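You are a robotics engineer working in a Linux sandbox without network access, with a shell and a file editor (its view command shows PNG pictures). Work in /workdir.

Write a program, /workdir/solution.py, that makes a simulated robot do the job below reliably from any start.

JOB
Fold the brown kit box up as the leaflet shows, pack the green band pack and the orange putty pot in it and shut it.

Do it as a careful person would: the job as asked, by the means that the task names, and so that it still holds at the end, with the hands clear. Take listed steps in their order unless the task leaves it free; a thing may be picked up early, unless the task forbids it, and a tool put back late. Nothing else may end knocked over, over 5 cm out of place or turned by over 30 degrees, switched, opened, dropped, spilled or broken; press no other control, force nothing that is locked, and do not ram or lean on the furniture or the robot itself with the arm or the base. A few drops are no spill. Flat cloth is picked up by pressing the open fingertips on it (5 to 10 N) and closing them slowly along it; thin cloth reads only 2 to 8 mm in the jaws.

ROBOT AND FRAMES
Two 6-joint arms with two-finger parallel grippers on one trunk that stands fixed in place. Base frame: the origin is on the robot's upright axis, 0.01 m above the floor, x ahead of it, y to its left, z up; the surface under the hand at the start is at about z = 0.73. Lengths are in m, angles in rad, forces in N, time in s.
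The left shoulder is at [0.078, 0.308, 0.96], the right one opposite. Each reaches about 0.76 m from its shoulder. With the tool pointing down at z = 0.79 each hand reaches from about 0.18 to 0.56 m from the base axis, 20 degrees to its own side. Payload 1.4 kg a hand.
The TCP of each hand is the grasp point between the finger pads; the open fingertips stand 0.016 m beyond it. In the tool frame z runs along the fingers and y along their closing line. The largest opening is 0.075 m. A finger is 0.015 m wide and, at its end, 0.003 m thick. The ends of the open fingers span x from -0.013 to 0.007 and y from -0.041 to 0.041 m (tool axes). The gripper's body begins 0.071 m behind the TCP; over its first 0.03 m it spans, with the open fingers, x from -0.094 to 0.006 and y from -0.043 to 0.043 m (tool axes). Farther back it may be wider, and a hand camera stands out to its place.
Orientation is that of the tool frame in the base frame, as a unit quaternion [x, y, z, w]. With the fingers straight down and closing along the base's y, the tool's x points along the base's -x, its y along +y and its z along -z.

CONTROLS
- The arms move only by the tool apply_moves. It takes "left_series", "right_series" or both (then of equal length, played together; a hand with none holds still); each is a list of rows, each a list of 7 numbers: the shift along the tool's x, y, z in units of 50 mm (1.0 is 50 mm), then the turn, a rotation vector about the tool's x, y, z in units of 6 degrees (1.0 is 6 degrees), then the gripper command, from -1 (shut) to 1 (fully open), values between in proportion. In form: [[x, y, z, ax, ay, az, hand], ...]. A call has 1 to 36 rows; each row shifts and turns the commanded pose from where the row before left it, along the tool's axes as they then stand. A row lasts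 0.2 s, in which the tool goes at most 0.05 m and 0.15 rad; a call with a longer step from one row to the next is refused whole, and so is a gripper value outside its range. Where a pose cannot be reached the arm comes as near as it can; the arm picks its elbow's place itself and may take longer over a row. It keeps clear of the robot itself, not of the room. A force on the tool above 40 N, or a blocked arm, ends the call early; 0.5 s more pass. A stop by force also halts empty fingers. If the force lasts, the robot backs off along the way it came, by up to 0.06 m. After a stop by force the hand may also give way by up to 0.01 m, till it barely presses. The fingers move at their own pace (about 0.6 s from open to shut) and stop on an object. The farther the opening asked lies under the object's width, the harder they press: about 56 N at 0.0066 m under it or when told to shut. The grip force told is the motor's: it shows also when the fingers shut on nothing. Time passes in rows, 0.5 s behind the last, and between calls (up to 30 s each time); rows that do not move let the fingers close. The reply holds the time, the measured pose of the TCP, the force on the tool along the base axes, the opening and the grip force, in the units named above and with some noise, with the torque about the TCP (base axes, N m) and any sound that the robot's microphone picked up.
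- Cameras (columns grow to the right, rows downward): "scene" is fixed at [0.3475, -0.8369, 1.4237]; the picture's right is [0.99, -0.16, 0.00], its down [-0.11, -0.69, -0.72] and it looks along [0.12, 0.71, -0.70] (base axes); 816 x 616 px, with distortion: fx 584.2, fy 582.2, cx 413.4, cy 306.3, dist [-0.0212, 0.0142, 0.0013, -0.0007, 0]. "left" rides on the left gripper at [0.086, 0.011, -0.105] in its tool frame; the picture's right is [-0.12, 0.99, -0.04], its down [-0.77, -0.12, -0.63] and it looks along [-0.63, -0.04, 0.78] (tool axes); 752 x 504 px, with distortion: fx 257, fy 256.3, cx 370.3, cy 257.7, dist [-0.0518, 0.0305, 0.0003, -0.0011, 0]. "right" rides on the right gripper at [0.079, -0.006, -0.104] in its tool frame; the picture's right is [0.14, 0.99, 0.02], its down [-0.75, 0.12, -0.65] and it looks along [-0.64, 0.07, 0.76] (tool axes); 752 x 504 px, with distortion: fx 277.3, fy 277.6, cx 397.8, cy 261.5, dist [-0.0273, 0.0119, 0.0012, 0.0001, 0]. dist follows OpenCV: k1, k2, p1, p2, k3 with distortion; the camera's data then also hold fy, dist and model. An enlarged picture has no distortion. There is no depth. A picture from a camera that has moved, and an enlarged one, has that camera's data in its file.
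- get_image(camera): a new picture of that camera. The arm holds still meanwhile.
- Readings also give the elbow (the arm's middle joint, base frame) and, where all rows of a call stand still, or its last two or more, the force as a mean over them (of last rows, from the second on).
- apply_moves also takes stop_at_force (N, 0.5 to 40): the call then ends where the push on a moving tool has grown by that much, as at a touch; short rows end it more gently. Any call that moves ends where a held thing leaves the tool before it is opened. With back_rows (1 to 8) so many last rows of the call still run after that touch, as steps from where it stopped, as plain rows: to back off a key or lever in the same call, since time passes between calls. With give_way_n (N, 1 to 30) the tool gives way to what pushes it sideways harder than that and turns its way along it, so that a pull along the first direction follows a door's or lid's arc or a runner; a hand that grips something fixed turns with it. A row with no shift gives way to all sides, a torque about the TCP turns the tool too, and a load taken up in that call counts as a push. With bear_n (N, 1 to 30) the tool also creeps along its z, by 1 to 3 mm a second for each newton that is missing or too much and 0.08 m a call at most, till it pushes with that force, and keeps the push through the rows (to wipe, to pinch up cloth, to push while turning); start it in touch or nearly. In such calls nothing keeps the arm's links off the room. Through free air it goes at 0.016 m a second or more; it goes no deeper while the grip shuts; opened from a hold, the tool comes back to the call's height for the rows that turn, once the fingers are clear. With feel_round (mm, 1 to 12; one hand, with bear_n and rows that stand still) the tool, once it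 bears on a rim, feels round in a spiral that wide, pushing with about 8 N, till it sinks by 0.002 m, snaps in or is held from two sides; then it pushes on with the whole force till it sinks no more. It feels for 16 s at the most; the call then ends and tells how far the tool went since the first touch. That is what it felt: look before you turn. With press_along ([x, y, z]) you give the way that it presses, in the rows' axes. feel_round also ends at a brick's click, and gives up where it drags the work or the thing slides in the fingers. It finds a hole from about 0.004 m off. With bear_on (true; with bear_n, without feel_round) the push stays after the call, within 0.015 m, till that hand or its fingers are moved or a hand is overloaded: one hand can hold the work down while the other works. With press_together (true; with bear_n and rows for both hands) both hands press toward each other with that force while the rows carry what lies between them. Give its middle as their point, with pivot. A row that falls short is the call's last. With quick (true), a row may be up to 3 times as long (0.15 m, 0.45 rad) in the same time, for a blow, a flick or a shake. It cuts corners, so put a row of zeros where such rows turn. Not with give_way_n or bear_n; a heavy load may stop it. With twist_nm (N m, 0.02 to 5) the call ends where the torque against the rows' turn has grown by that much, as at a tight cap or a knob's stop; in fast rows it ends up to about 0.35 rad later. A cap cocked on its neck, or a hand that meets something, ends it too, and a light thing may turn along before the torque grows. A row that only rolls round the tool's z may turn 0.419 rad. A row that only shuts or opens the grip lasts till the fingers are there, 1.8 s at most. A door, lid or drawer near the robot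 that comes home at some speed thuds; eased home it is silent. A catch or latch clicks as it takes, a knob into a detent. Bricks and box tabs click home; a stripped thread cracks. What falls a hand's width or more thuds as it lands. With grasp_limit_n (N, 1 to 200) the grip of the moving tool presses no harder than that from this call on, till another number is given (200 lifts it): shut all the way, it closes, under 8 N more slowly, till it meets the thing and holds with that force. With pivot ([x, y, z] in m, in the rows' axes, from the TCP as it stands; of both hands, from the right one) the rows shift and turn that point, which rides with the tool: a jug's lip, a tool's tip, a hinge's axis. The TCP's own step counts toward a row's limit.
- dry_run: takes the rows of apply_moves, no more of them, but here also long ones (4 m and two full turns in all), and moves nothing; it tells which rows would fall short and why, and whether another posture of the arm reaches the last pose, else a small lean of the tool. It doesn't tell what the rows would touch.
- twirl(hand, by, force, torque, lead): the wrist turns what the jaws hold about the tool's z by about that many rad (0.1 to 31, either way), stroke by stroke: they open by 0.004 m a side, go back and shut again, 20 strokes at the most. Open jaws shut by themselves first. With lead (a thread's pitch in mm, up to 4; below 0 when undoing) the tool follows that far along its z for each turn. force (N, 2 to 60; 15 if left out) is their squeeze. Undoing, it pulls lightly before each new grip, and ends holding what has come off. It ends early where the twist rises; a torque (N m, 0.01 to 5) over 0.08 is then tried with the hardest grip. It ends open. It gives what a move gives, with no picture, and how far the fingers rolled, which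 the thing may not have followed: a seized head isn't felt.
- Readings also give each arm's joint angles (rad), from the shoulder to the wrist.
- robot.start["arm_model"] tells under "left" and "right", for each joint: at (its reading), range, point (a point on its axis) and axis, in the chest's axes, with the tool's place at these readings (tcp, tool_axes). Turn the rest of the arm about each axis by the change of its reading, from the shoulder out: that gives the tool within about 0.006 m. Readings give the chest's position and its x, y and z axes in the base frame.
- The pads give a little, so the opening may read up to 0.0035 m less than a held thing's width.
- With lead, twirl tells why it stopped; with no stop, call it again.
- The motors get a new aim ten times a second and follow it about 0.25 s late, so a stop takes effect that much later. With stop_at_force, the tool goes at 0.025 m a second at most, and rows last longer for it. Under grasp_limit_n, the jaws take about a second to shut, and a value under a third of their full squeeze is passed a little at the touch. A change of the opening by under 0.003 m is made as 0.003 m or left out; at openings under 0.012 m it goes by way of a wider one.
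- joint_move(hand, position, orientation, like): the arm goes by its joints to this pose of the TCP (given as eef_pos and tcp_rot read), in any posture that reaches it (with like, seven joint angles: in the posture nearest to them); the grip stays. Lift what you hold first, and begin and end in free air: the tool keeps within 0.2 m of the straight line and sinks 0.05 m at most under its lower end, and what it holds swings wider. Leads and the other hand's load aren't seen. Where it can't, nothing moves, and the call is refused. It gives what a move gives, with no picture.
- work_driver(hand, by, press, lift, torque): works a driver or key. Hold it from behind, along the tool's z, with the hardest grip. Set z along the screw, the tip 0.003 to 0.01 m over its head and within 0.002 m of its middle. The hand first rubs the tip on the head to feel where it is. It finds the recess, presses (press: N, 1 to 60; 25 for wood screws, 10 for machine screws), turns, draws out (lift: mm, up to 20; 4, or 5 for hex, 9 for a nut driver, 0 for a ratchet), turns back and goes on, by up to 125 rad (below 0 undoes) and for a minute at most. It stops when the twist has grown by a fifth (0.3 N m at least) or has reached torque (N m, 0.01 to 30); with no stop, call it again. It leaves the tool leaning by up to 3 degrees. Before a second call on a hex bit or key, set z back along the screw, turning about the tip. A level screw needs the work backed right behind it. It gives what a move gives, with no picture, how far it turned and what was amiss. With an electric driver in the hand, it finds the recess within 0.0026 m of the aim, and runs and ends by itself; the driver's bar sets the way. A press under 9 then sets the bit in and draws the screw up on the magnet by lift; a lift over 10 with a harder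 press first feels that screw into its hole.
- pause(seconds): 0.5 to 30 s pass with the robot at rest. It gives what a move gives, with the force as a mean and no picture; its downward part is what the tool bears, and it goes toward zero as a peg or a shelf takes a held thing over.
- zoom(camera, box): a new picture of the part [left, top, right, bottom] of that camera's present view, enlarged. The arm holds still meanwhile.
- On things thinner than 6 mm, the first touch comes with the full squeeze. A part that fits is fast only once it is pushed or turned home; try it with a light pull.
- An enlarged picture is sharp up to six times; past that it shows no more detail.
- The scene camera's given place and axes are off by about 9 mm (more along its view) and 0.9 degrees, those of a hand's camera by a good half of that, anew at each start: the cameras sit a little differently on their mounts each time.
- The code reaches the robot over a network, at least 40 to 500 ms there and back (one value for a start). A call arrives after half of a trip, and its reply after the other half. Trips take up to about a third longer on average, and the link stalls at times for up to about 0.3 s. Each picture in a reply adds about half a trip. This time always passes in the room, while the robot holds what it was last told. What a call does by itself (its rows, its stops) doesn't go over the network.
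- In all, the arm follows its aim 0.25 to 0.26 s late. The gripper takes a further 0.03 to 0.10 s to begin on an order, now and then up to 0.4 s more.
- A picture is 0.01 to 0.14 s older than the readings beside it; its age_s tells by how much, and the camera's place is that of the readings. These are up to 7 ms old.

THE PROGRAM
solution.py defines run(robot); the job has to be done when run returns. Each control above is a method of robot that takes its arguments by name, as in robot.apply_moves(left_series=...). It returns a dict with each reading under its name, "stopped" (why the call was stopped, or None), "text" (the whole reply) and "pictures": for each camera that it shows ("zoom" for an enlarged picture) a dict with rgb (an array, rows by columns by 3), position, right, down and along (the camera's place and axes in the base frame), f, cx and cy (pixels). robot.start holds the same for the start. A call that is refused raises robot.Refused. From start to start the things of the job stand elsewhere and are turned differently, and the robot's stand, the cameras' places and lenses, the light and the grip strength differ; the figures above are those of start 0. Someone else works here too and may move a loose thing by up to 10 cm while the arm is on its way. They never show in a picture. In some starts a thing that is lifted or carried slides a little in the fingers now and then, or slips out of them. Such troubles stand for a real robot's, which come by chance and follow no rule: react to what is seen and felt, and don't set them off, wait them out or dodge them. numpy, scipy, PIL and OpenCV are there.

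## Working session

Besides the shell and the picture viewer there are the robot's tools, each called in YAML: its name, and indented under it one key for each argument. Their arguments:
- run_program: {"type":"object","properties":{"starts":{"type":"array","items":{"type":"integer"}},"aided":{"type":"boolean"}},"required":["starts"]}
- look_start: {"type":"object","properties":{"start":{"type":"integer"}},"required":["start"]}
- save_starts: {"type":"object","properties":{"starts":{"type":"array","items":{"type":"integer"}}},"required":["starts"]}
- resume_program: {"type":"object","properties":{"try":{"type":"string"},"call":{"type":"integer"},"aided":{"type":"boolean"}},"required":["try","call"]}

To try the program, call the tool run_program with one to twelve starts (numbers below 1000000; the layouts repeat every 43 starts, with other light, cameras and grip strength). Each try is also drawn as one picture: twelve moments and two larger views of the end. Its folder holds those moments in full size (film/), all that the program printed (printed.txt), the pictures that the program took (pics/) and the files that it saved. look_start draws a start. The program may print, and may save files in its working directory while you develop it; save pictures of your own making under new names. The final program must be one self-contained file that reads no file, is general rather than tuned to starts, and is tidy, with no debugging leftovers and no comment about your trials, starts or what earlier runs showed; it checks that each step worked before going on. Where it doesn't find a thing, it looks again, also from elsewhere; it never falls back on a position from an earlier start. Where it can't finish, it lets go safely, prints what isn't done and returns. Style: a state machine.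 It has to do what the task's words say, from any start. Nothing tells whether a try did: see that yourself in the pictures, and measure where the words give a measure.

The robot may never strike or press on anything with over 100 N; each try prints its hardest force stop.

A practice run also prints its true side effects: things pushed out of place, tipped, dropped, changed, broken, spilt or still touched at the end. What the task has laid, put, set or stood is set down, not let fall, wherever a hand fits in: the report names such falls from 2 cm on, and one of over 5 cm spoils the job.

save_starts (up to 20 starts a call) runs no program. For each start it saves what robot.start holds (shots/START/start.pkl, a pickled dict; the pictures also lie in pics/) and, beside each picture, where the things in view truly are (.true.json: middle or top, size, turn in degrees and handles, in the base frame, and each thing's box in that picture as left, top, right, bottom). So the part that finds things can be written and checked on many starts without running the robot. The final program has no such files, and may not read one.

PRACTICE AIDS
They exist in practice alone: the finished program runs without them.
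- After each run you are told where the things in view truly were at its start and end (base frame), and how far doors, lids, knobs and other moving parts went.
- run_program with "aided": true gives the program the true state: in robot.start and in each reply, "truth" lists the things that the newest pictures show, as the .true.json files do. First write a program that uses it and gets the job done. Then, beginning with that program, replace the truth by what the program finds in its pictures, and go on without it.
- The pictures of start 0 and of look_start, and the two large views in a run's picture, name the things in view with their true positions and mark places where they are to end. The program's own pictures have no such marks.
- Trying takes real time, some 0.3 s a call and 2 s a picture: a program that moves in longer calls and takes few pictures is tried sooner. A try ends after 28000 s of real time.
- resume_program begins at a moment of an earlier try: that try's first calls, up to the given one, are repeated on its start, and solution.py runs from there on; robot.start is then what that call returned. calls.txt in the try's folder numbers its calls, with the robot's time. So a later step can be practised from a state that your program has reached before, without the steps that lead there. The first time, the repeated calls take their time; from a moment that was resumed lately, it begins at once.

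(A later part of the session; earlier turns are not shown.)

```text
truly, at the start (base frame, m): brown kit box middle [0.397, -0.136, 0.74], turned 145.0 degrees; green band pack middle [0.637, 0.04, 0.758], turned -50.0 degrees; brown kit box inside top [0.396, -0.137, 0.742], turned 145.0 degrees; orange putty pot middle [0.635, -0.067, 0.761], turned -7.0 degrees; brown kit box back wall middle [0.335, -0.225, 0.74], turned to -0.0 degrees (shut 90.0, open 0.0); blue plug middle [0.256, 0.432, 0.756], turned 90.0 degrees; red plug middle [0.256, 0.401, 0.756], turned -88.0 degrees; brown kit box right back ear middle [0.239, -0.157, 0.74], turned to 0.0 degrees (shut 90.0, open 0.0); black plug middle [0.257, 0.37, 0.756], turned 90.0 degrees; brown kit box right side middle [0.299, -0.069, 0.74], turned to 0.0 degrees (shut 90.0, open 0.0); yellow plug middle [0.257, 0.339, 0.756], turned 90.0 degrees; brown kit box left back ear middle [0.433, -0.291, 0.74], turned to 0.0 degrees (shut 90.0, open 0.0); brown kit box lid middle [0.277, -0.31, 0.74], turned to -0.0 degrees (shut 90.0, open 0.0); brown kit box left side middle [0.494, -0.203, 0.74], turned to -0.0 degrees (shut 90.0, open 0.0); green plug middle [0.258, 0.308, 0.756], turned 91.0 degrees; brown kit box right lid wing middle [0.186, -0.251, 0.74], turned to 0.0 degrees (shut 90.0, open 0.0)
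truly, at the end (base frame, m): brown kit box middle [0.387, -0.025, 0.74], turned -177.0 degrees; green band pack middle [0.354, -0.025, 0.751], turned -106.0 degrees; brown kit box inside top [0.387, -0.027, 0.742], turned -177.0 degrees; orange putty pot middle [0.42, -0.023, 0.754], turned -45.0 degrees; blue plug middle [0.256, 0.432, 0.756], turned 90.0 degrees; red plug middle [0.256, 0.401, 0.756], turned -88.0 degrees; black plug middle [0.257, 0.37, 0.756], turned 90.0 degrees; blue shorts middle [0.415, -0.582, 0.772], its own corners (two of the hem, then the upper outer ends) [[0.364, -0.574, 0.74], [0.372, -0.694, 0.74], [0.481, -0.705, 0.744], [0.504, -0.555, 0.742]], the middle of its top edge [0.434, -0.66, 0.74], 19% lying open; brown kit box lid flap middle [0.396, -0.217, 0.92], turned to 69.9 degrees (shut 90.0, open 0.0); blue lead middle [0.484, 0.436, 0.752]; brown kit box right lid wing middle [0.309, -0.178, 0.853], turned to 95.3 degrees (shut 90.0, open 0.0); suction unit middle [0.358, 0.222, 0.797], turned -179.0 degrees; red lead middle [0.485, 0.405, 0.752]; black lead middle [0.486, 0.373, 0.752]; brown kit box lid middle [0.394, -0.189, 0.839], turned to 17.4 degrees (shut 90.0, open 0.0); electrotherapy board middle [0.486, 0.314, 0.744], turned -179.0 degrees
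truly, parts that move: brown kit box back wall turns from 90 (shut) to 0 (open) degrees: -0 at the start, -0.4 to 90.6 on the way, 39.7 at the end; brown kit box right back ear turns from 90 (shut) to 0 (open) degrees: 0 at the start, -26.2 to 159 on the way, 92.7 at the end; brown kit box right side turns from 90 (shut) to 0 (open) degrees: 0 at the start, 0 to 145.7 on the way, 90.1 at the end; brown kit box left back ear turns from 90 (shut) to 0 (open) degrees: 0 at the start, -18.9 to 159.8 on the way, 93.1 at the end; brown kit box lid turns from 90 (shut) to 0 (open) degrees: -0 at the start, -0 to 39.2 on the way, 17.4 at the end; brown kit box left side turns from 90 (shut) to 0 (open) degrees: -0 at the start, -0 to 143 on the way, 89.1 at the end; brown kit box right lid wing turns from 90 (shut) to 0 (open) degrees: 0 at the start, 0 to 163.6 on the way, 95.3 at the end; brown kit box front wall turns from 90 (shut) to 0 (open) degrees: -0 at the start, -0 to 92.7 on the way, 89.5 at the end
Not done: shutting the lid, and all that follows it (the lid does not stay shut).

start 14: the program ran to its end; ended at 1766 s after 804 calls; force stops 0; side effects: none; picture: runs/087_start14/film.png
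truly, at the start (base frame, m): brown kit box middle [0.313, -0.18, 0.748], turned -178.0 degrees; green band pack middle [0.55, -0.056, 0.766], turned -134.0 degrees; brown kit box inside top [0.313, -0.181, 0.75], turned -178.0 degrees; orange putty pot middle [0.532, -0.176, 0.769], turned -48.0 degrees; blue plug middle [0.239, 0.351, 0.764], turned 87.0 degrees; red plug middle [0.237, 0.32, 0.764], turned -91.0 degrees; brown kit box back wall middle [0.317, -0.288, 0.748], turned to -0.0 degrees (shut 90.0, open 0.0); black plug middle [0.236, 0.289, 0.764], turned 87.0 degrees; brown kit box right back ear middle [0.199, -0.291, 0.748], turned to 0.0 degrees (shut 90.0, open 0.0); yellow plug middle [0.235, 0.258, 0.764], turned 87.0 degrees; brown kit box right side middle [0.195, -0.183, 0.748], turned to 0.0 degrees (shut 90.0, open 0.0); brown kit box lid middle [0.32, -0.391, 0.748], turned to 0.0 degrees (shut 90.0, open 0.0); brown kit box left back ear middle [0.435, -0.283, 0.748], turned to 0.0 degrees (shut 90.0, open 0.0); green plug middle [0.234, 0.227, 0.764], turned 88.0 degrees; blue lead middle [0.467, 0.343, 0.76]; brown kit box left side middle [0.431, -0.176, 0.748], turned to 0.0 degrees (shut 90.0, open 0.0)
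truly, at the end (base frame, m): brown kit box middle [0.384, -0.104, 0.748], turned -177.0 degrees; green band pack middle [0.411, -0.094, 0.759], turned 109.0 degrees; brown kit box inside top [0.384, -0.106, 0.75], turned -177.0 degrees; orange putty pot middle [0.334, -0.113, 0.762], turned -17.0 degrees; brown kit box lid flap middle [0.393, -0.31, 0.922], turned to 65.5 degrees (shut 90.0, open 0.0); brown kit box right lid wing middle [0.306, -0.264, 0.856], turned to 95.8 degrees (shut 90.0, open 0.0); red plug middle [0.237, 0.32, 0.764], turned -91.0 degrees; brown kit box lid middle [0.392, -0.274, 0.841], turned to 15.5 degrees (shut 90.0, open 0.0); blue shorts middle [0.342, -0.671, 0.78], its own corners (two of the hem, then the upper outer ends) [[0.291, -0.66, 0.748], [0.293, -0.779, 0.748], [0.401, -0.797, 0.752], [0.432, -0.648, 0.75]], the middle of its top edge [0.357, -0.75, 0.748], 19% lying open; blue lead middle [0.467, 0.343, 0.76]; brown kit box left lid wing middle [0.475, -0.256, 0.856], turned to 100.0 degrees (shut 90.0, open 0.0); red lead middle [0.466, 0.311, 0.76]; brown kit box right back ear middle [0.326, -0.186, 0.775], turned to 87.8 degrees (shut 90.0, open 0.0); brown kit box back wall middle [0.389, -0.207, 0.764], turned to 37.3 degrees (shut 90.0, open 0.0); suction unit middle [0.329, 0.135, 0.805], turned 178.0 degrees; electrotherapy board middle [0.462, 0.22, 0.752], turned 178.0 degrees
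truly, parts that move: brown kit box back wall turns from 90 (shut) to 0 (open) degrees: -0 at the start, -0.7 to 87.9 on the way, 37.3 at the end; brown kit box right back ear turns from 90 (shut) to 0 (open) degrees: 0 at the start, -33.6 to 150.4 on the way, 87.8 at the end; brown kit box right side turns from 90 (shut) to 0 (open) degrees: 0 at the start, 0 to 148.1 on the way, 90.1 at the end; brown kit box lid turns from 90 (shut) to 0 (open) degrees: 0 at the start, 0 to 36.3 on the way, 15.5 at the end; brown kit box left back ear turns from 90 (shut) to 0 (open) degrees: 0 at the start, -12.8 to 163.5 on the way, 95 at the end; brown kit box left side turns from 90 (shut) to 0 (open) degrees: 0 at the start, 0 to 140.8 on the way, 89.6 at the end; brown kit box right lid wing turns from 90 (shut) to 0 (open) degrees: 0 at the start, 0 to 164.6 on the way, 95.8 at the end; brown kit box left lid wing turns from 90 (shut) to 0 (open) degrees: 0 at the start, 0 to 168.5 on the way, 100 at the end
Not done: shutting the lid, and all that follows it (the lid does not stay shut).

start 16: the program ran to its end; ended at 2384 s after 1107 calls; force stops 1, the hardest at 40 N; side effects: none; picture: runs/087_start16/film.png
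truly, at the start (base frame, m): brown kit box middle [0.294, -0.101, 0.744], turned 175.0 degrees; green band pack middle [0.536, 0.025, 0.761], turned -74.0 degrees; brown kit box inside top [0.294, -0.102, 0.745], turned 175.0 degrees; orange putty pot middle [0.528, -0.076, 0.764], turned -15.0 degrees; red plug middle [0.211, 0.414, 0.759], turned -95.0 degrees; blue plug middle [0.214, 0.445, 0.759], turned 83.0 degrees; black plug middle [0.208, 0.383, 0.759], turned 83.0 degrees; brown kit box lid middle [0.274, -0.311, 0.744], turned to 0.0 degrees (shut 90.0, open 0.0); yellow plug middle [0.205, 0.352, 0.759], turned 83.0 degrees; brown kit box left lid wing middle [0.381, -0.324, 0.744], turned to 0.0 degrees (shut 90.0, open 0.0); green plug middle [0.202, 0.321, 0.759], turned 84.0 degrees; brown kit box back wall middle [0.284, -0.208, 0.744], turned to -0.0 degrees (shut 90.0, open 0.0); brown kit box lid flap middle [0.265, -0.409, 0.744], turned to 0.0 degrees (shut 90.0, open 0.0); suction unit middle [0.291, 0.224, 0.801], turned 174.0 degrees; brown kit box left back ear middle [0.401, -0.219, 0.744], turned to 0.0 degrees (shut 90.0, open 0.0); brown kit box right lid wing middle [0.167, -0.304, 0.744], turned to 0.0 degrees (shut 90.0, open 0.0)
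truly, at the end (base frame, m): brown kit box middle [0.379, -0.048, 0.744], turned -177.0 degrees; brown kit box inside top [0.379, -0.049, 0.745], turned -177.0 degrees; blue plug middle [0.214, 0.445, 0.759], turned 83.0 degrees; blue shorts middle [0.256, -0.581, 0.775], its own corners (two of the hem, then the upper outer ends) [[0.206, -0.568, 0.744], [0.201, -0.687, 0.744], [0.307, -0.711, 0.747], [0.347, -0.564, 0.745]], the middle of its top edge [0.266, -0.661, 0.744], 19% lying open; red plug middle [0.211, 0.414, 0.759], turned -95.0 degrees; black plug middle [0.208, 0.383, 0.759], turned 83.0 degrees; blue lead middle [0.441, 0.423, 0.755]; red lead middle [0.439, 0.391, 0.755]; black lead middle [0.436, 0.36, 0.755]; suction unit middle [0.291, 0.224, 0.801], turned 174.0 degrees; yellow lead middle [0.433, 0.33, 0.755]; green lead middle [0.429, 0.299, 0.755]; electrotherapy board middle [0.43, 0.301, 0.747], turned 174.0 degrees; brown kit box right back ear middle [0.321, -0.129, 0.77], turned to 89.5 degrees (shut 90.0, open 0.0); brown kit box back wall middle [0.383, -0.13, 0.771], turned to 87.8 degrees (shut 90.0, open 0.0); muscle stimulator middle [0.55, 0.198, 0.801], turned 174.0 degrees
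truly, parts that move: brown kit box lid turns from 90 (shut) to 0 (open) degrees: 0 at the start, -0.3 to 94.7 on the way, 94.7 at the end; brown kit box left lid wing turns from 90 (shut) to 0 (open) degrees: 0 at the start, 0 to 166.7 on the way, 97.4 at the end; brown kit box back wall turns from 90 (shut) to 0 (open) degrees: -0 at the start, -7 to 90.5 on the way, 87.8 at the end; brown kit box lid flap turns from 90 (shut) to 0 (open) degrees: 0 at the start, 0 to 122.6 on the way, 85.1 at the end; brown kit box left back ear turns from 90 (shut) to 0 (open) degrees: 0 at the start, -19.8 to 163.1 on the way, 89.5 at the end; brown kit box right lid wing turns from 90 (shut) to 0 (open) degrees: 0 at the start, 0 to 160.8 on the way, 92.8 at the end; brown kit box left side turns from 90 (shut) to 0 (open) degrees: 0 at the start, 0 to 143.4 on the way, 90.1 at the end; brown kit box front wall turns from 90 (shut) to 0 (open) degrees: -0 at the start, -0 to 92.4 on the way, 89.5 at the end
```

```bash
cd /workdir; ./S 087
```

```text
0 sides@21 uncover@75 sides@96 ears@151 front@273 Not done: rolling the front wall over till its tabs click, and all that follows it (the tabs do not click).
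2 sides@21 ears@146 front@252 wings@365 back@519 pack@580 shut@646 [#646 hands have no room for next step] [#654 hands have no room for next step] [#661 hands have no room for next step] Not done: shutting the lid, and all that follows it (the lid does not stay shut).
3 sides@19 ears@146 front@252 wings@367 back@554 pack@614 shut@677 check@707 shut@716 check@744 None@752 
5 sides@19 ears@146 front@262 wings@517 back@729 pack@783 shut@845 [#845 hands have no room for next step] [#854 hands have no room for next step] [#863 hands have no room for next step] Not done: shutting the lid, and all that follows it (the lid does not stay shut).
6 sides@20 [#133 box does not look as expected] [#142 box does not look as expected] [#149 box does not look as expected] [#156 box does not look as expected] [#163 box does not look as expected] [#170 box does not look as expected] [#182 box does not look as expected] [#190 box does not look as expected] [#208 box does not look as expected] Not done: folding the sides up, and all that follows it (the box does not look as expected).
8 sides@21 ears@164 front@322 Not done: rolling the front wall over till its tabs click, and all that follows it (the front wall does not stay up).
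9 sides@21 uncover@87 sides@109 ears@187 front@336 wings@447 back@699 pack@761 [#821 fingertips met nothing] shut@859 [#875 right hand's way is barred] [#900 right hand's way is barred] [#909 hands have no room for next step] Not done: shutting the lid, and all that follows it (the lid does not stay shut).
10 sides@21 ears@205 front@336 Not done: rolling the front wall over till its tabs click, and all that follows it (the front wall does not stay up).
11 sides@20 ears@152 front@260 [#365 a move was cut short] wings@387 back@569 pack@626 shut@683 [#702 right hand's way is barred] check@750 None@758 
13 sides@20 ears@151 front@264 wings@379 [#463 left arm finds no free way] back@598 pack@663 shut@718 [#718 hands have no room for next step] [#726 hands have no room for next step] [#733 hands have no room for next step] Not done: shutting the lid, and all that follows it (the lid does not stay shut).
14 sides@21 ears@165 [#251 left arm finds no free way] front@296 [#378 finger has slipped off inner wall] wings@447 back@674 pack@734 shut@777 [#777 hands have no room for next step] [#787 hands have no room for next step] [#794 hands have no room for next step] Not done: shutting the lid, and all that follows it (the lid does not stay shut).
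16 sides@21 ears@223 front@348 [#575 a move was cut short] wings@722 back@920 pack@987 shut@1035 check@1063 shut@1071 check@1098 None@1106 
```

```bash
cd /workdir && ls && wc -l src/*.py && ./S 087
```

```text
A
B
F
FK
L
P
S
__pycache__
dev.py
ed.py
exp
fake.py
last
mk
montage.py
old
pics
runs
shots
solution.py
src
start0
tmp
   218 src/a_geom.py
    72 src/b_box.py
   256 src/c_belief.py
   227 src/d_fit.py
   220 src/e_room.py
   223 src/f_rig.py
   371 src/g_strokes.py
   533 src/h_skills.py
   225 src/i_table.py
   288 src/j_pack.py
   352 src/k_job.py
  2985 total
0 sides@21 uncover@75 sides@96 ears@151 front@273 Not done: rolling the front wall over till its tabs click, and all that follows it (the tabs do not click).
2 sides@21 ears@146 front@252 wings@365 back@519 pack@580 shut@646 [#646 hands have no room for next step] [#654 hands have no room for next step] [#661 hands have no room for next step] Not done: shutting the lid, and all that follows it (the lid does not stay shut).
3 sides@19 ears@146 front@252 wings@367 back@554 pack@614 shut@677 check@707 shut@716 check@744 None@752 
5 sides@19 ears@146 front@262 wings@517 back@729 pack@783 shut@845 [#845 hands have no room for next step] [#854 hands have no room for next step] [#863 hands have no room for next step] Not done: shutting the lid, and all that follows it (the lid does not stay shut).
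6 sides@20 [#133 box does not look as expected] [#142 box does not look as expected] [#149 box does not look as expected] [#156 box does not look as expected] [#163 box does not look as expected] [#170 box does not look as expected] [#182 box does not look as expected] [#190 box does not look as expected] [#208 box does not look as expected] Not done: folding the sides up, and all that follows it (the box does not look as expected).
8 sides@21 ears@164 front@322 Not done: rolling the front wall over till its tabs click, and all that follows it (the front wall does not stay up).
9 sides@21 uncover@87 sides@109 ears@187 front@336 wings@447 back@699 pack@761 [#821 fingertips met nothing] shut@859 [#875 right hand's way is barred] [#900 right hand's way is barred] [#909 hands have no room for next step] Not done: shutting the lid, and all that follows it (the lid does not stay shut).
10 sides@21 ears@205 front@336 Not done: rolling the front wall over till its tabs click, and all that follows it (the front wall does not stay up).
11 sides@20 ears@152 front@260 [#365 a move was cut short] wings@387 back@569 pack@626 shut@683 [#702 right hand's way is barred] check@750 None@758 
13 sides@20 ears@151 front@264 wings@379 [#463 left arm finds no free way] back@598 pack@663 shut@718 [#718 hands have no room for next step] [#726 hands have no room for next step] [#733 hands have no room for next step] Not done: shutting the lid, and all that follows it (the lid does not stay shut).
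14 sides@21 ears@165 [#251 left arm finds no free way] front@296 [#378 finger has slipped off inner wall] wings@447 back@674 pack@734 shut@777 [#777 hands have no room for next step] [#787 hands have no room for next step] [#794 hands have no room for next step] Not done: shutting the lid, and all that follows it (the lid does not stay shut).
16 sides@21 ears@223 front@348 [#575 a move was cut short] wings@722 back@920 pack@987 shut@1035 check@1063 shut@1071 check@1098 None@1106 
```

```bash
cd /workdir && cat src/k_job.py
```

```text
# ----------------------------------------------------------------------------
# The job, as a state machine
# ----------------------------------------------------------------------------

SIDES = ("near", "far")
EARS = ("far back ear", "near back ear", "far front ear", "near front ear")
HINGE = [(0,), (180,)]
RAISING = [(0, 0, 0), (5, 20, 15), (10, 42, 20), (30, 43, 20), (65, 44, 20), (90, 50, 22)]
LIFTED, SHUT_ANGLE = 9, 175

# Where the box should stand for a step (x, distance from the instruments, yaw), a spot beside
# the card that must be free for a fingertip, and how to vary the stand; lengths in mm.
NEARBY = np.array([(0, 0, 0), (0, 0, -10), (0, 0, 10), (25, 0, 0), (-25, 0, 0), (0, 35, 0), (0, -35, 0),
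                   (-25, 0, -18), (25, 0, 18)])
AFAR = np.array([(0, 0, 0), (0, 100, 0), (-25, -60, 0), (0, 170, 0), (0, 100, 25), (0, 170, -25), (0, 230, 0)])
Place = collections.namedtuple("Place", "x distance yaw spot variations", defaults=[(0, 0), NEARBY])
WALL_PLACE = Place(395, 245, -6, (0, 200))
LID_PLACE = Place(385, 175, 3, (0, -315))
PACK_PLACE = Place(385, 175, 3, variations=AFAR)
SHUT_PLACE = Place(385, 168, 3)

# The angle at which a crease should rest, below which it is folded again, and below which it
# is of no use; the furthest that it can be folded; where the box is held; and where it stands.
Crease = collections.namedtuple("Crease", "rest good least furthest hold place")
CREASES = {
    "near": Crease(91, 79, 66, 153, ON_FLOOR, Place(405, 250, 8, (-153, 0))),
    "far": Crease(91, 79, 66, 153, ON_FLOOR, Place(385, 250, 5, (153, -30))),
    "far back ear": Crease(92, 87, 78, 160, ANYWHERE, WALL_PLACE),
    "near back ear": Crease(92, 87, 78, 160, ANYWHERE, WALL_PLACE),
    "far front ear": Crease(78, 68, 58, 155, ANYWHERE, WALL_PLACE),
    "near front ear": Crease(78, 68, 58, 155, ANYWHERE, WALL_PLACE),
    "far wing": Crease(97, 91, 84, 172, ON_LID, Place(370, 115, 0, (142, -230))),
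    "near wing": Crease(97, 91, 84, 172, ON_LID, Place(395, 115, 6, (-142, -230))),
    "flap": Crease(66, 56, 45, 150, ON_LID, Place(390, 115, 4, (0, -343))),
}


class Defeat(Exception):
    """The job cannot be finished."""


class Job(Packer):
    """Each state makes one step, or finds its part done, and gives the next state."""

    def __init__(self, robot):
        super().__init__(robot)
        self.tries, self.covered = collections.Counter(), []

    @property
    def walls(self):
        """The sides by which the box can be gripped."""
        return [side for side in SIDES if self.belief.angles[side] > 60]

    def run(self):
        state, upset = self.survey, False
        try:
            while state:
                try:
                    if upset:
                        self.recover()
                    upset = False
                    state = state()
                    checkpoint(self, state)
                except (Trouble, self.robot.Refused) as trouble:
                    log('TROUBLE', trouble)
                    upset = True
                    self.count(state.__name__, 8, trouble)
        except Defeat as defeat:
            print("Not done: %s, and all that follows it (%s)." % (state.__doc__.lower().rstrip("."), defeat))
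        self.withdraw()

    def count(self, what, most, complaint):
        """Counts a try at something, and gives the number of earlier ones."""
        self.tries[what] += 1
        if self.tries[what] > most:
            raise Defeat(complaint)
        return self.tries[what] - 1

    def let_go(self):
        """Frees and lifts the working hand and then the holding one; a carried item is kept."""
        holding, self.hold = self.hold and self.hold.hand, None
        for hand in sorted(HANDS, key=lambda name: name == holding):
            gap = SHUT if self.carrying(hand) else min(self.gap(hand) + 0.015, OPEN)
            rise = self.table + 0.11 - apply(self.pose(hand), TIP)[2]
            if rise > 0:
                with contextlib.suppress(Trouble):
                    self.move(hand, [self.pose(hand), gap, gap, shifted(self.pose(hand), rise * Z)], 0.015)
        if not any(map(self.carrying, HANDS)):
            self.taken = None

    def withdraw(self):
        self.let_go()
        with contextlib.suppress(Trouble, self.robot.Refused):
            if self.taken:
                self.carry(self.taken.pose(0.05))
                self.set_down(self.taken.pose(0), self.taken.gap, 0.05)
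            for hand in HANDS:
                self.park(hand)

    def recover(self):
        """After a step has gone wrong: gets clear and sees anew where the box is and how it is folded."""
        self.let_go()
        self.rehearsed = []
        if self.map and not self.taken:
            for hand in HANDS:
                with contextlib.suppress(Trouble):
                    self.park(hand)
            self.belief.loosen_box(8 * MM, 3)
            if self.tries["shut"]:
                self.inspect_lid()
            else:
                self.inspect(self.expected)

    def inspect(self, folds):
        """Looks at the box with each hand's camera in turn."""
        frames = panel_frames(self.belief.angles)
        target = np.mean([0 * Z] + [apply(frames[name], PANELS[name].hinge) for name in folds], 0) * [1, 1, 0]
        self.lift_off()
        turn = CHANCE.uniform(-25, 25)
        views = [self.peer(hand, apply(self.belief.box, target), turn) for hand in HANDS]
        self.take_in(views, folds, True)
        for item in self.loose:
            self.sight(item, views)

    def inspect_lid(self):
        """Sees how far the lid is shut, with the hands clear of wherever it may stand."""
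        swing = [apply(self.belief.box @ panel_frame(name, {**self.belief.angles, "back": back, "lid": lid}), PANELS[name].outline)
                 for name in COVER for back, lid in ((40, 20), (50, 40), (65, 55), (88, 65), (90, 90))]
        for hand in HANDS:
            self.park(hand)
        views, turn = [self.picture("scene")], CHANCE.uniform(-25, 25)
        self.obstacles["lid"] = np.vstack(swing)
        try:
            for hand in HANDS:
                with contextlib.suppress(NoRoom):
                    views.append(self.peer(hand, self.belief.box[:3, 3], turn))
        finally:
            del self.obstacles["lid"]
        self.take_in(views, ANY_COVER)

    def crowding(self, stand, spot):
        """By how much, at this stand, the card lacks free table, and a spot beside it."""
        belief = self.belief
        rim = np.vstack([a + (np.roll(a, 1, 0) - a) * share for a in outlines(belief.angles) for share in (0, 0.33, 0.67)])
        rim, pose = rim[rim[:, 2] < 0.025], belief.box_at(stand)
        spot = apply(pose, [(*spot, 0)] * np.array(MM))
        return np.maximum([6 * MM - self.map.clearance(apply(pose, rim)).min(),
                           -self.map.clearance(apply(blend(belief.box, pose, 0.5), rim)).min() / 2,
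                           0.1 - self.map.support(pose[:3, 3]),
                           18 * MM - self.map.clearance(spot).min(), 14 * MM - self.map.support(spot).min()], 0)

    def stands(self, place):
        """Free stands for the box near a place; first the present one, if it is nearly as good."""
        def misfit(stand, wish):
            distance = self.map.before_fence(stand * (1, 1, 0))
            return np.r_[((stand[0] / MM, distance / MM, stand[2]) - wish) / (20, 20, 7),
                         self.crowding(stand, place.spot) / (5 * MM)]

        for number, wish in enumerate(place[:3] + place.variations):
            ideal = np.array([wish[0] * MM, self.map.before_fence(wish[0] * MM * X) - wish[1] * MM, wish[2]])
            best = min((least_squares(misfit, ideal + offset, x_scale=(0.02, 0.02, 7), diff_step=0.01, args=(wish,))
                        for offset in block((-0.02, 0.02), (-0.02, 0.02), (-8, 8))), key=lambda result: result.cost)
            if number == 0 and (misfit(self.belief.stand, wish) ** 2).sum() / 2 < best.cost + 1.5:
                yield self.belief.stand
            yield best.x

    def perform(self, place, step):
        """Makes a step, after sliding the box to where the hands have room for it."""
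        belief, rehearsals = self.belief, []
        for stand in self.stands(place) if self.walls else [belief.stand]:
            rehearsals.append(Rehearsal(self, stand, step))
            log('stand', (stand * [1000, 1000, 1]).round(), round(rehearsals[-1].room * 1000, 1), round(self.crowding(stand, place.spot).max() * 1000))
            if rehearsals[-1].room > (4 * rehearsals[-1].elsewhere - 0.7 * len(rehearsals)) * MM:
                break
        best = max(rehearsals, key=lambda rehearsal: rehearsal.room - 2.5 * MM * rehearsal.elsewhere)
        if best.room < TIGHT:
            raise NoRoom("the hands have no room for the next step")
        if best.elsewhere:
            self.shift(self.walls, best.stand)
        self.rehearsed = best.plans if (np.abs(belief.stand - best.stand) < (8 * MM, 8 * MM, 2.5)).all() else []
        return step(self)

    def wanting(self, names):
        """Those of these creases that have to be folded further."""
        return [name for name in names if self.belief.angles[name]
                < (CREASES[name].good if self.tries["fold", name] < 2 else CREASES[name].least)]

    def next_stroke(self, name):
        """Lifts a flat panel off the table, or folds it so far that it springs back to its rest."""
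        crease = CREASES[name]
        peak = min(ELASTIC + crease.rest / self.keep, crease.furthest)
        if name in EARS:
            return lambda hands: hands.tuck(name, crease.hold, peak)
        if self.belief.angles[name] > LIFTED:
            return lambda hands: hands.push((name,), HINGE, crease.hold, peak, 7.5 if name in SIDES else 6)
        force = (9 if name in SIDES else 8) + self.tries["lift", name]
        return lambda hands: hands.prise((name,), HINGE, crease.hold, force)

    def crease(self, name):
        """Makes the next stroke on a crease, and learns how much of a fold the card keeps."""
        crease, belief = CREASES[name], self.belief
        reached = self.perform(crease.place, self.next_stroke(name))
        if reached is None:
            self.count(("lift", name), 5, "the %s panel does not lift" % name)
            return
        self.count(("fold", name), 5, "the %s panel does not stay folded" % name)
        if belief.doubt(name) > 4:
            self.inspect({name: ANY_ANGLE})
        if belief.angles[name] > 0.6 * crease.rest and reached > 90:
            self.keep = np.clip(belief.angles[name] / (reached - ELASTIC), 0.4, 0.8)

    def survey(self):
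        """Finding the box."""
        belief = self.belief
        if locate_box(belief, [self.overview(), *map(self.picture, HANDS)], np.arange(0, 360, 4), {}) < 0.6:
            for hand in HANDS:
                self.travel(hand, forward(hand, PARKED[hand] * CHANCE.uniform(0.3, 1, 6)), OPEN)
            raise Trouble("no flat box is to be seen")
        sides = apply(belief.box, np.vstack(outlines({})))[:, 1]
        self.obstacles = {"left": block((0, 1), (sides.max(), 1), (0, self.table + 0.125)),
                          "right": block((0.2, 1), (-1, sides.min()), (0, self.table + 0.07))}
        views = self.calibrate("right") + self.calibrate("left")
        self.park("left")
        views.append(self.overview())
        fit_box(belief, views[-1:])
        self.map = TableMap(belief, views)
        self.obstacles = dict(self.map.pieces)
        for item in self.items:
            self.sight(item, views)
        self.covered = cloth_on_flap(belief, views)
        log('covered', len(self.covered))
        return self.sides

    def uncover(self):
        """Drawing the blank from under a cloth."""
        belief = self.belief
        distance = min(0.06, self.map.before_fence(belief.box[:3, 3]) - 0.205)

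        def ease(stand):
            room = Rehearsal(self, belief.stand, lambda hands: hands.draw_out(self.walls, self.covered, stand)).room
            log('draw', stand * 1000, room * 1000, self.crowding(stand, (0, 0)) * 1000)
            return min(room, ENOUGH) - self.crowding(stand, (0, 0)).sum() / 2

        stands = [belief.stand + distance * heading(belief.yaw + bearing) for bearing in (90, 75, 105, 120)]
        self.draw_out(self.walls, self.covered, max(stands, key=ease))
        self.tries["draw"] += 1
        self.covered = cloth_on_flap(belief, [self.peer("right", apply(belief.box, PANELS["flap"].hinge))])
        log('covered', len(self.covered))
        return self.sides

    def sides(self):
        """Folding the sides up."""
        def ease(side):
            room = Rehearsal(self, self.belief.stand, self.next_stroke(side)).room
            return min(room, ENOUGH) - self.crowding(self.belief.stand, CREASES[side].place.spot).sum() / 2

        if self.walls and len(self.covered) >= (8, 20, np.inf)[self.tries["draw"]]:
            return self.uncover
        order = sorted(SIDES, key=self.belief.angles.get, reverse=True)
        if self.belief.angles[order[0]] <= LIFTED:
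            order.sort(key=ease, reverse=True)
        return self.fold_all(order, self.sides, self.ears)

    def fold_all(self, names, this, following):
        wanting = self.wanting(names)
        if wanting:
            self.crease(wanting[0])
        return this if wanting else following

    def ears(self):
        """Turning the ears in."""
        if not self.wanting(EARS):
            self.inspect({})
        return self.fold_all(EARS, self.ears, self.front)

    def front(self):
        """Rolling the front wall over till its tabs click."""
        if self.clicked:
            self.note_tabs()
            return self.wings
        behind, angles = ((-65, 65), (-65, 0)), self.belief.angles
        rolled = sum(angles[name] for name in FRONT)
        if rolled > 245:
            self.count(("press", FRONT), 3, "the tabs do not click")
            self.perform(WALL_PLACE, Hands.press_home)
        elif rolled > 120:
            self.count(("unroll", FRONT), 5, "the front wall does not open again")
            self.perform(WALL_PLACE, lambda hands: hands.unroll(behind))
        elif apply(panel_frame("inner", angles), PANELS["inner"].spot(PANELS["inner"].length))[2] < 9 * MM:
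            force = 8 + self.count(("lift", FRONT), 6, "the front wall does not lift") / 2
            self.perform(WALL_PLACE, lambda hands: hands.prise(FRONT, RAISING, behind, force, 70))
        elif rolled < 56:
            self.count(("fold", FRONT), 6, "the front wall does not stay up")
            self.perform(WALL_PLACE, lambda hands: hands.push(FRONT, RAISING, behind, 140, 6))
        else:
            self.count(("roll", FRONT), 4, "the tabs do not click")
            self.perform(WALL_PLACE, lambda hands: hands.roll(((-65, 65), (-200, 0))))
        return self.front

    def wings(self):
        """Creasing the lid's wings and flap."""
        return self.fold_all(["far wing", "near wing", "flap"], self.wings, self.back)

    def back(self):
        """Raising the back wall and the lid."""
        if self.belief.angles["back"] > 22:
            return self.pack
        if self.belief.angles["lid"] + self.belief.angles["back"] < 10:
            earlier = self.count(("lift", LID), 5, "the lid does not lift")
            spots = (-45, 45), (20, 50)
            self.perform(LID_PLACE, lambda hands: hands.prise(LID, HINGE, spots, 7 + earlier / 2, 40 + 2 * earlier))
        else:
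            self.count(("fold", LID), 4, "the back wall does not stay up")
            self.perform(LID_PLACE, Hands.raise_back)
        return self.back

    def pack(self):
        """Packing the band pack and the putty pot."""
        if self.taken:
            self.put()
        for item in self.loose:
            self.seek(item)
        if not self.loose:
            return self.shut
        self.count("take", 12, "the %s cannot be taken" % self.loose[0].name)
        steps = [functools.partial(Packer.fetch, item=item) for item in self.loose]
        if steps[1:]:
            steps.sort(key=lambda step: Rehearsal(self, self.belief.stand, step).strain)
        self.perform(PACK_PLACE, steps[0])
        return self.pack

    def shut(self):
        """Shutting the lid."""
        self.locked = tuple(ROLLED) + EARS
        if self.belief.angles["back"] + self.belief.angles["lid"] < 45 and self.tries["fold", LID] < 3:
            self.tries["fold", LID] += 1
            self.perform(LID_PLACE, Hands.raise_back)
            return self.shut
        self.count("shut", 5, "the lid does not stay shut")
        self.perform(SHUT_PLACE, Hands.shut_lid)
        return self.check

    def check(self):
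        """Seeing that the lid stays shut."""
        self.inspect_lid()
        return None if self.belief.angles["back"] + self.belief.angles["lid"] > SHUT_ANGLE else self.shut


def run(robot):
    Job(robot).run()
```

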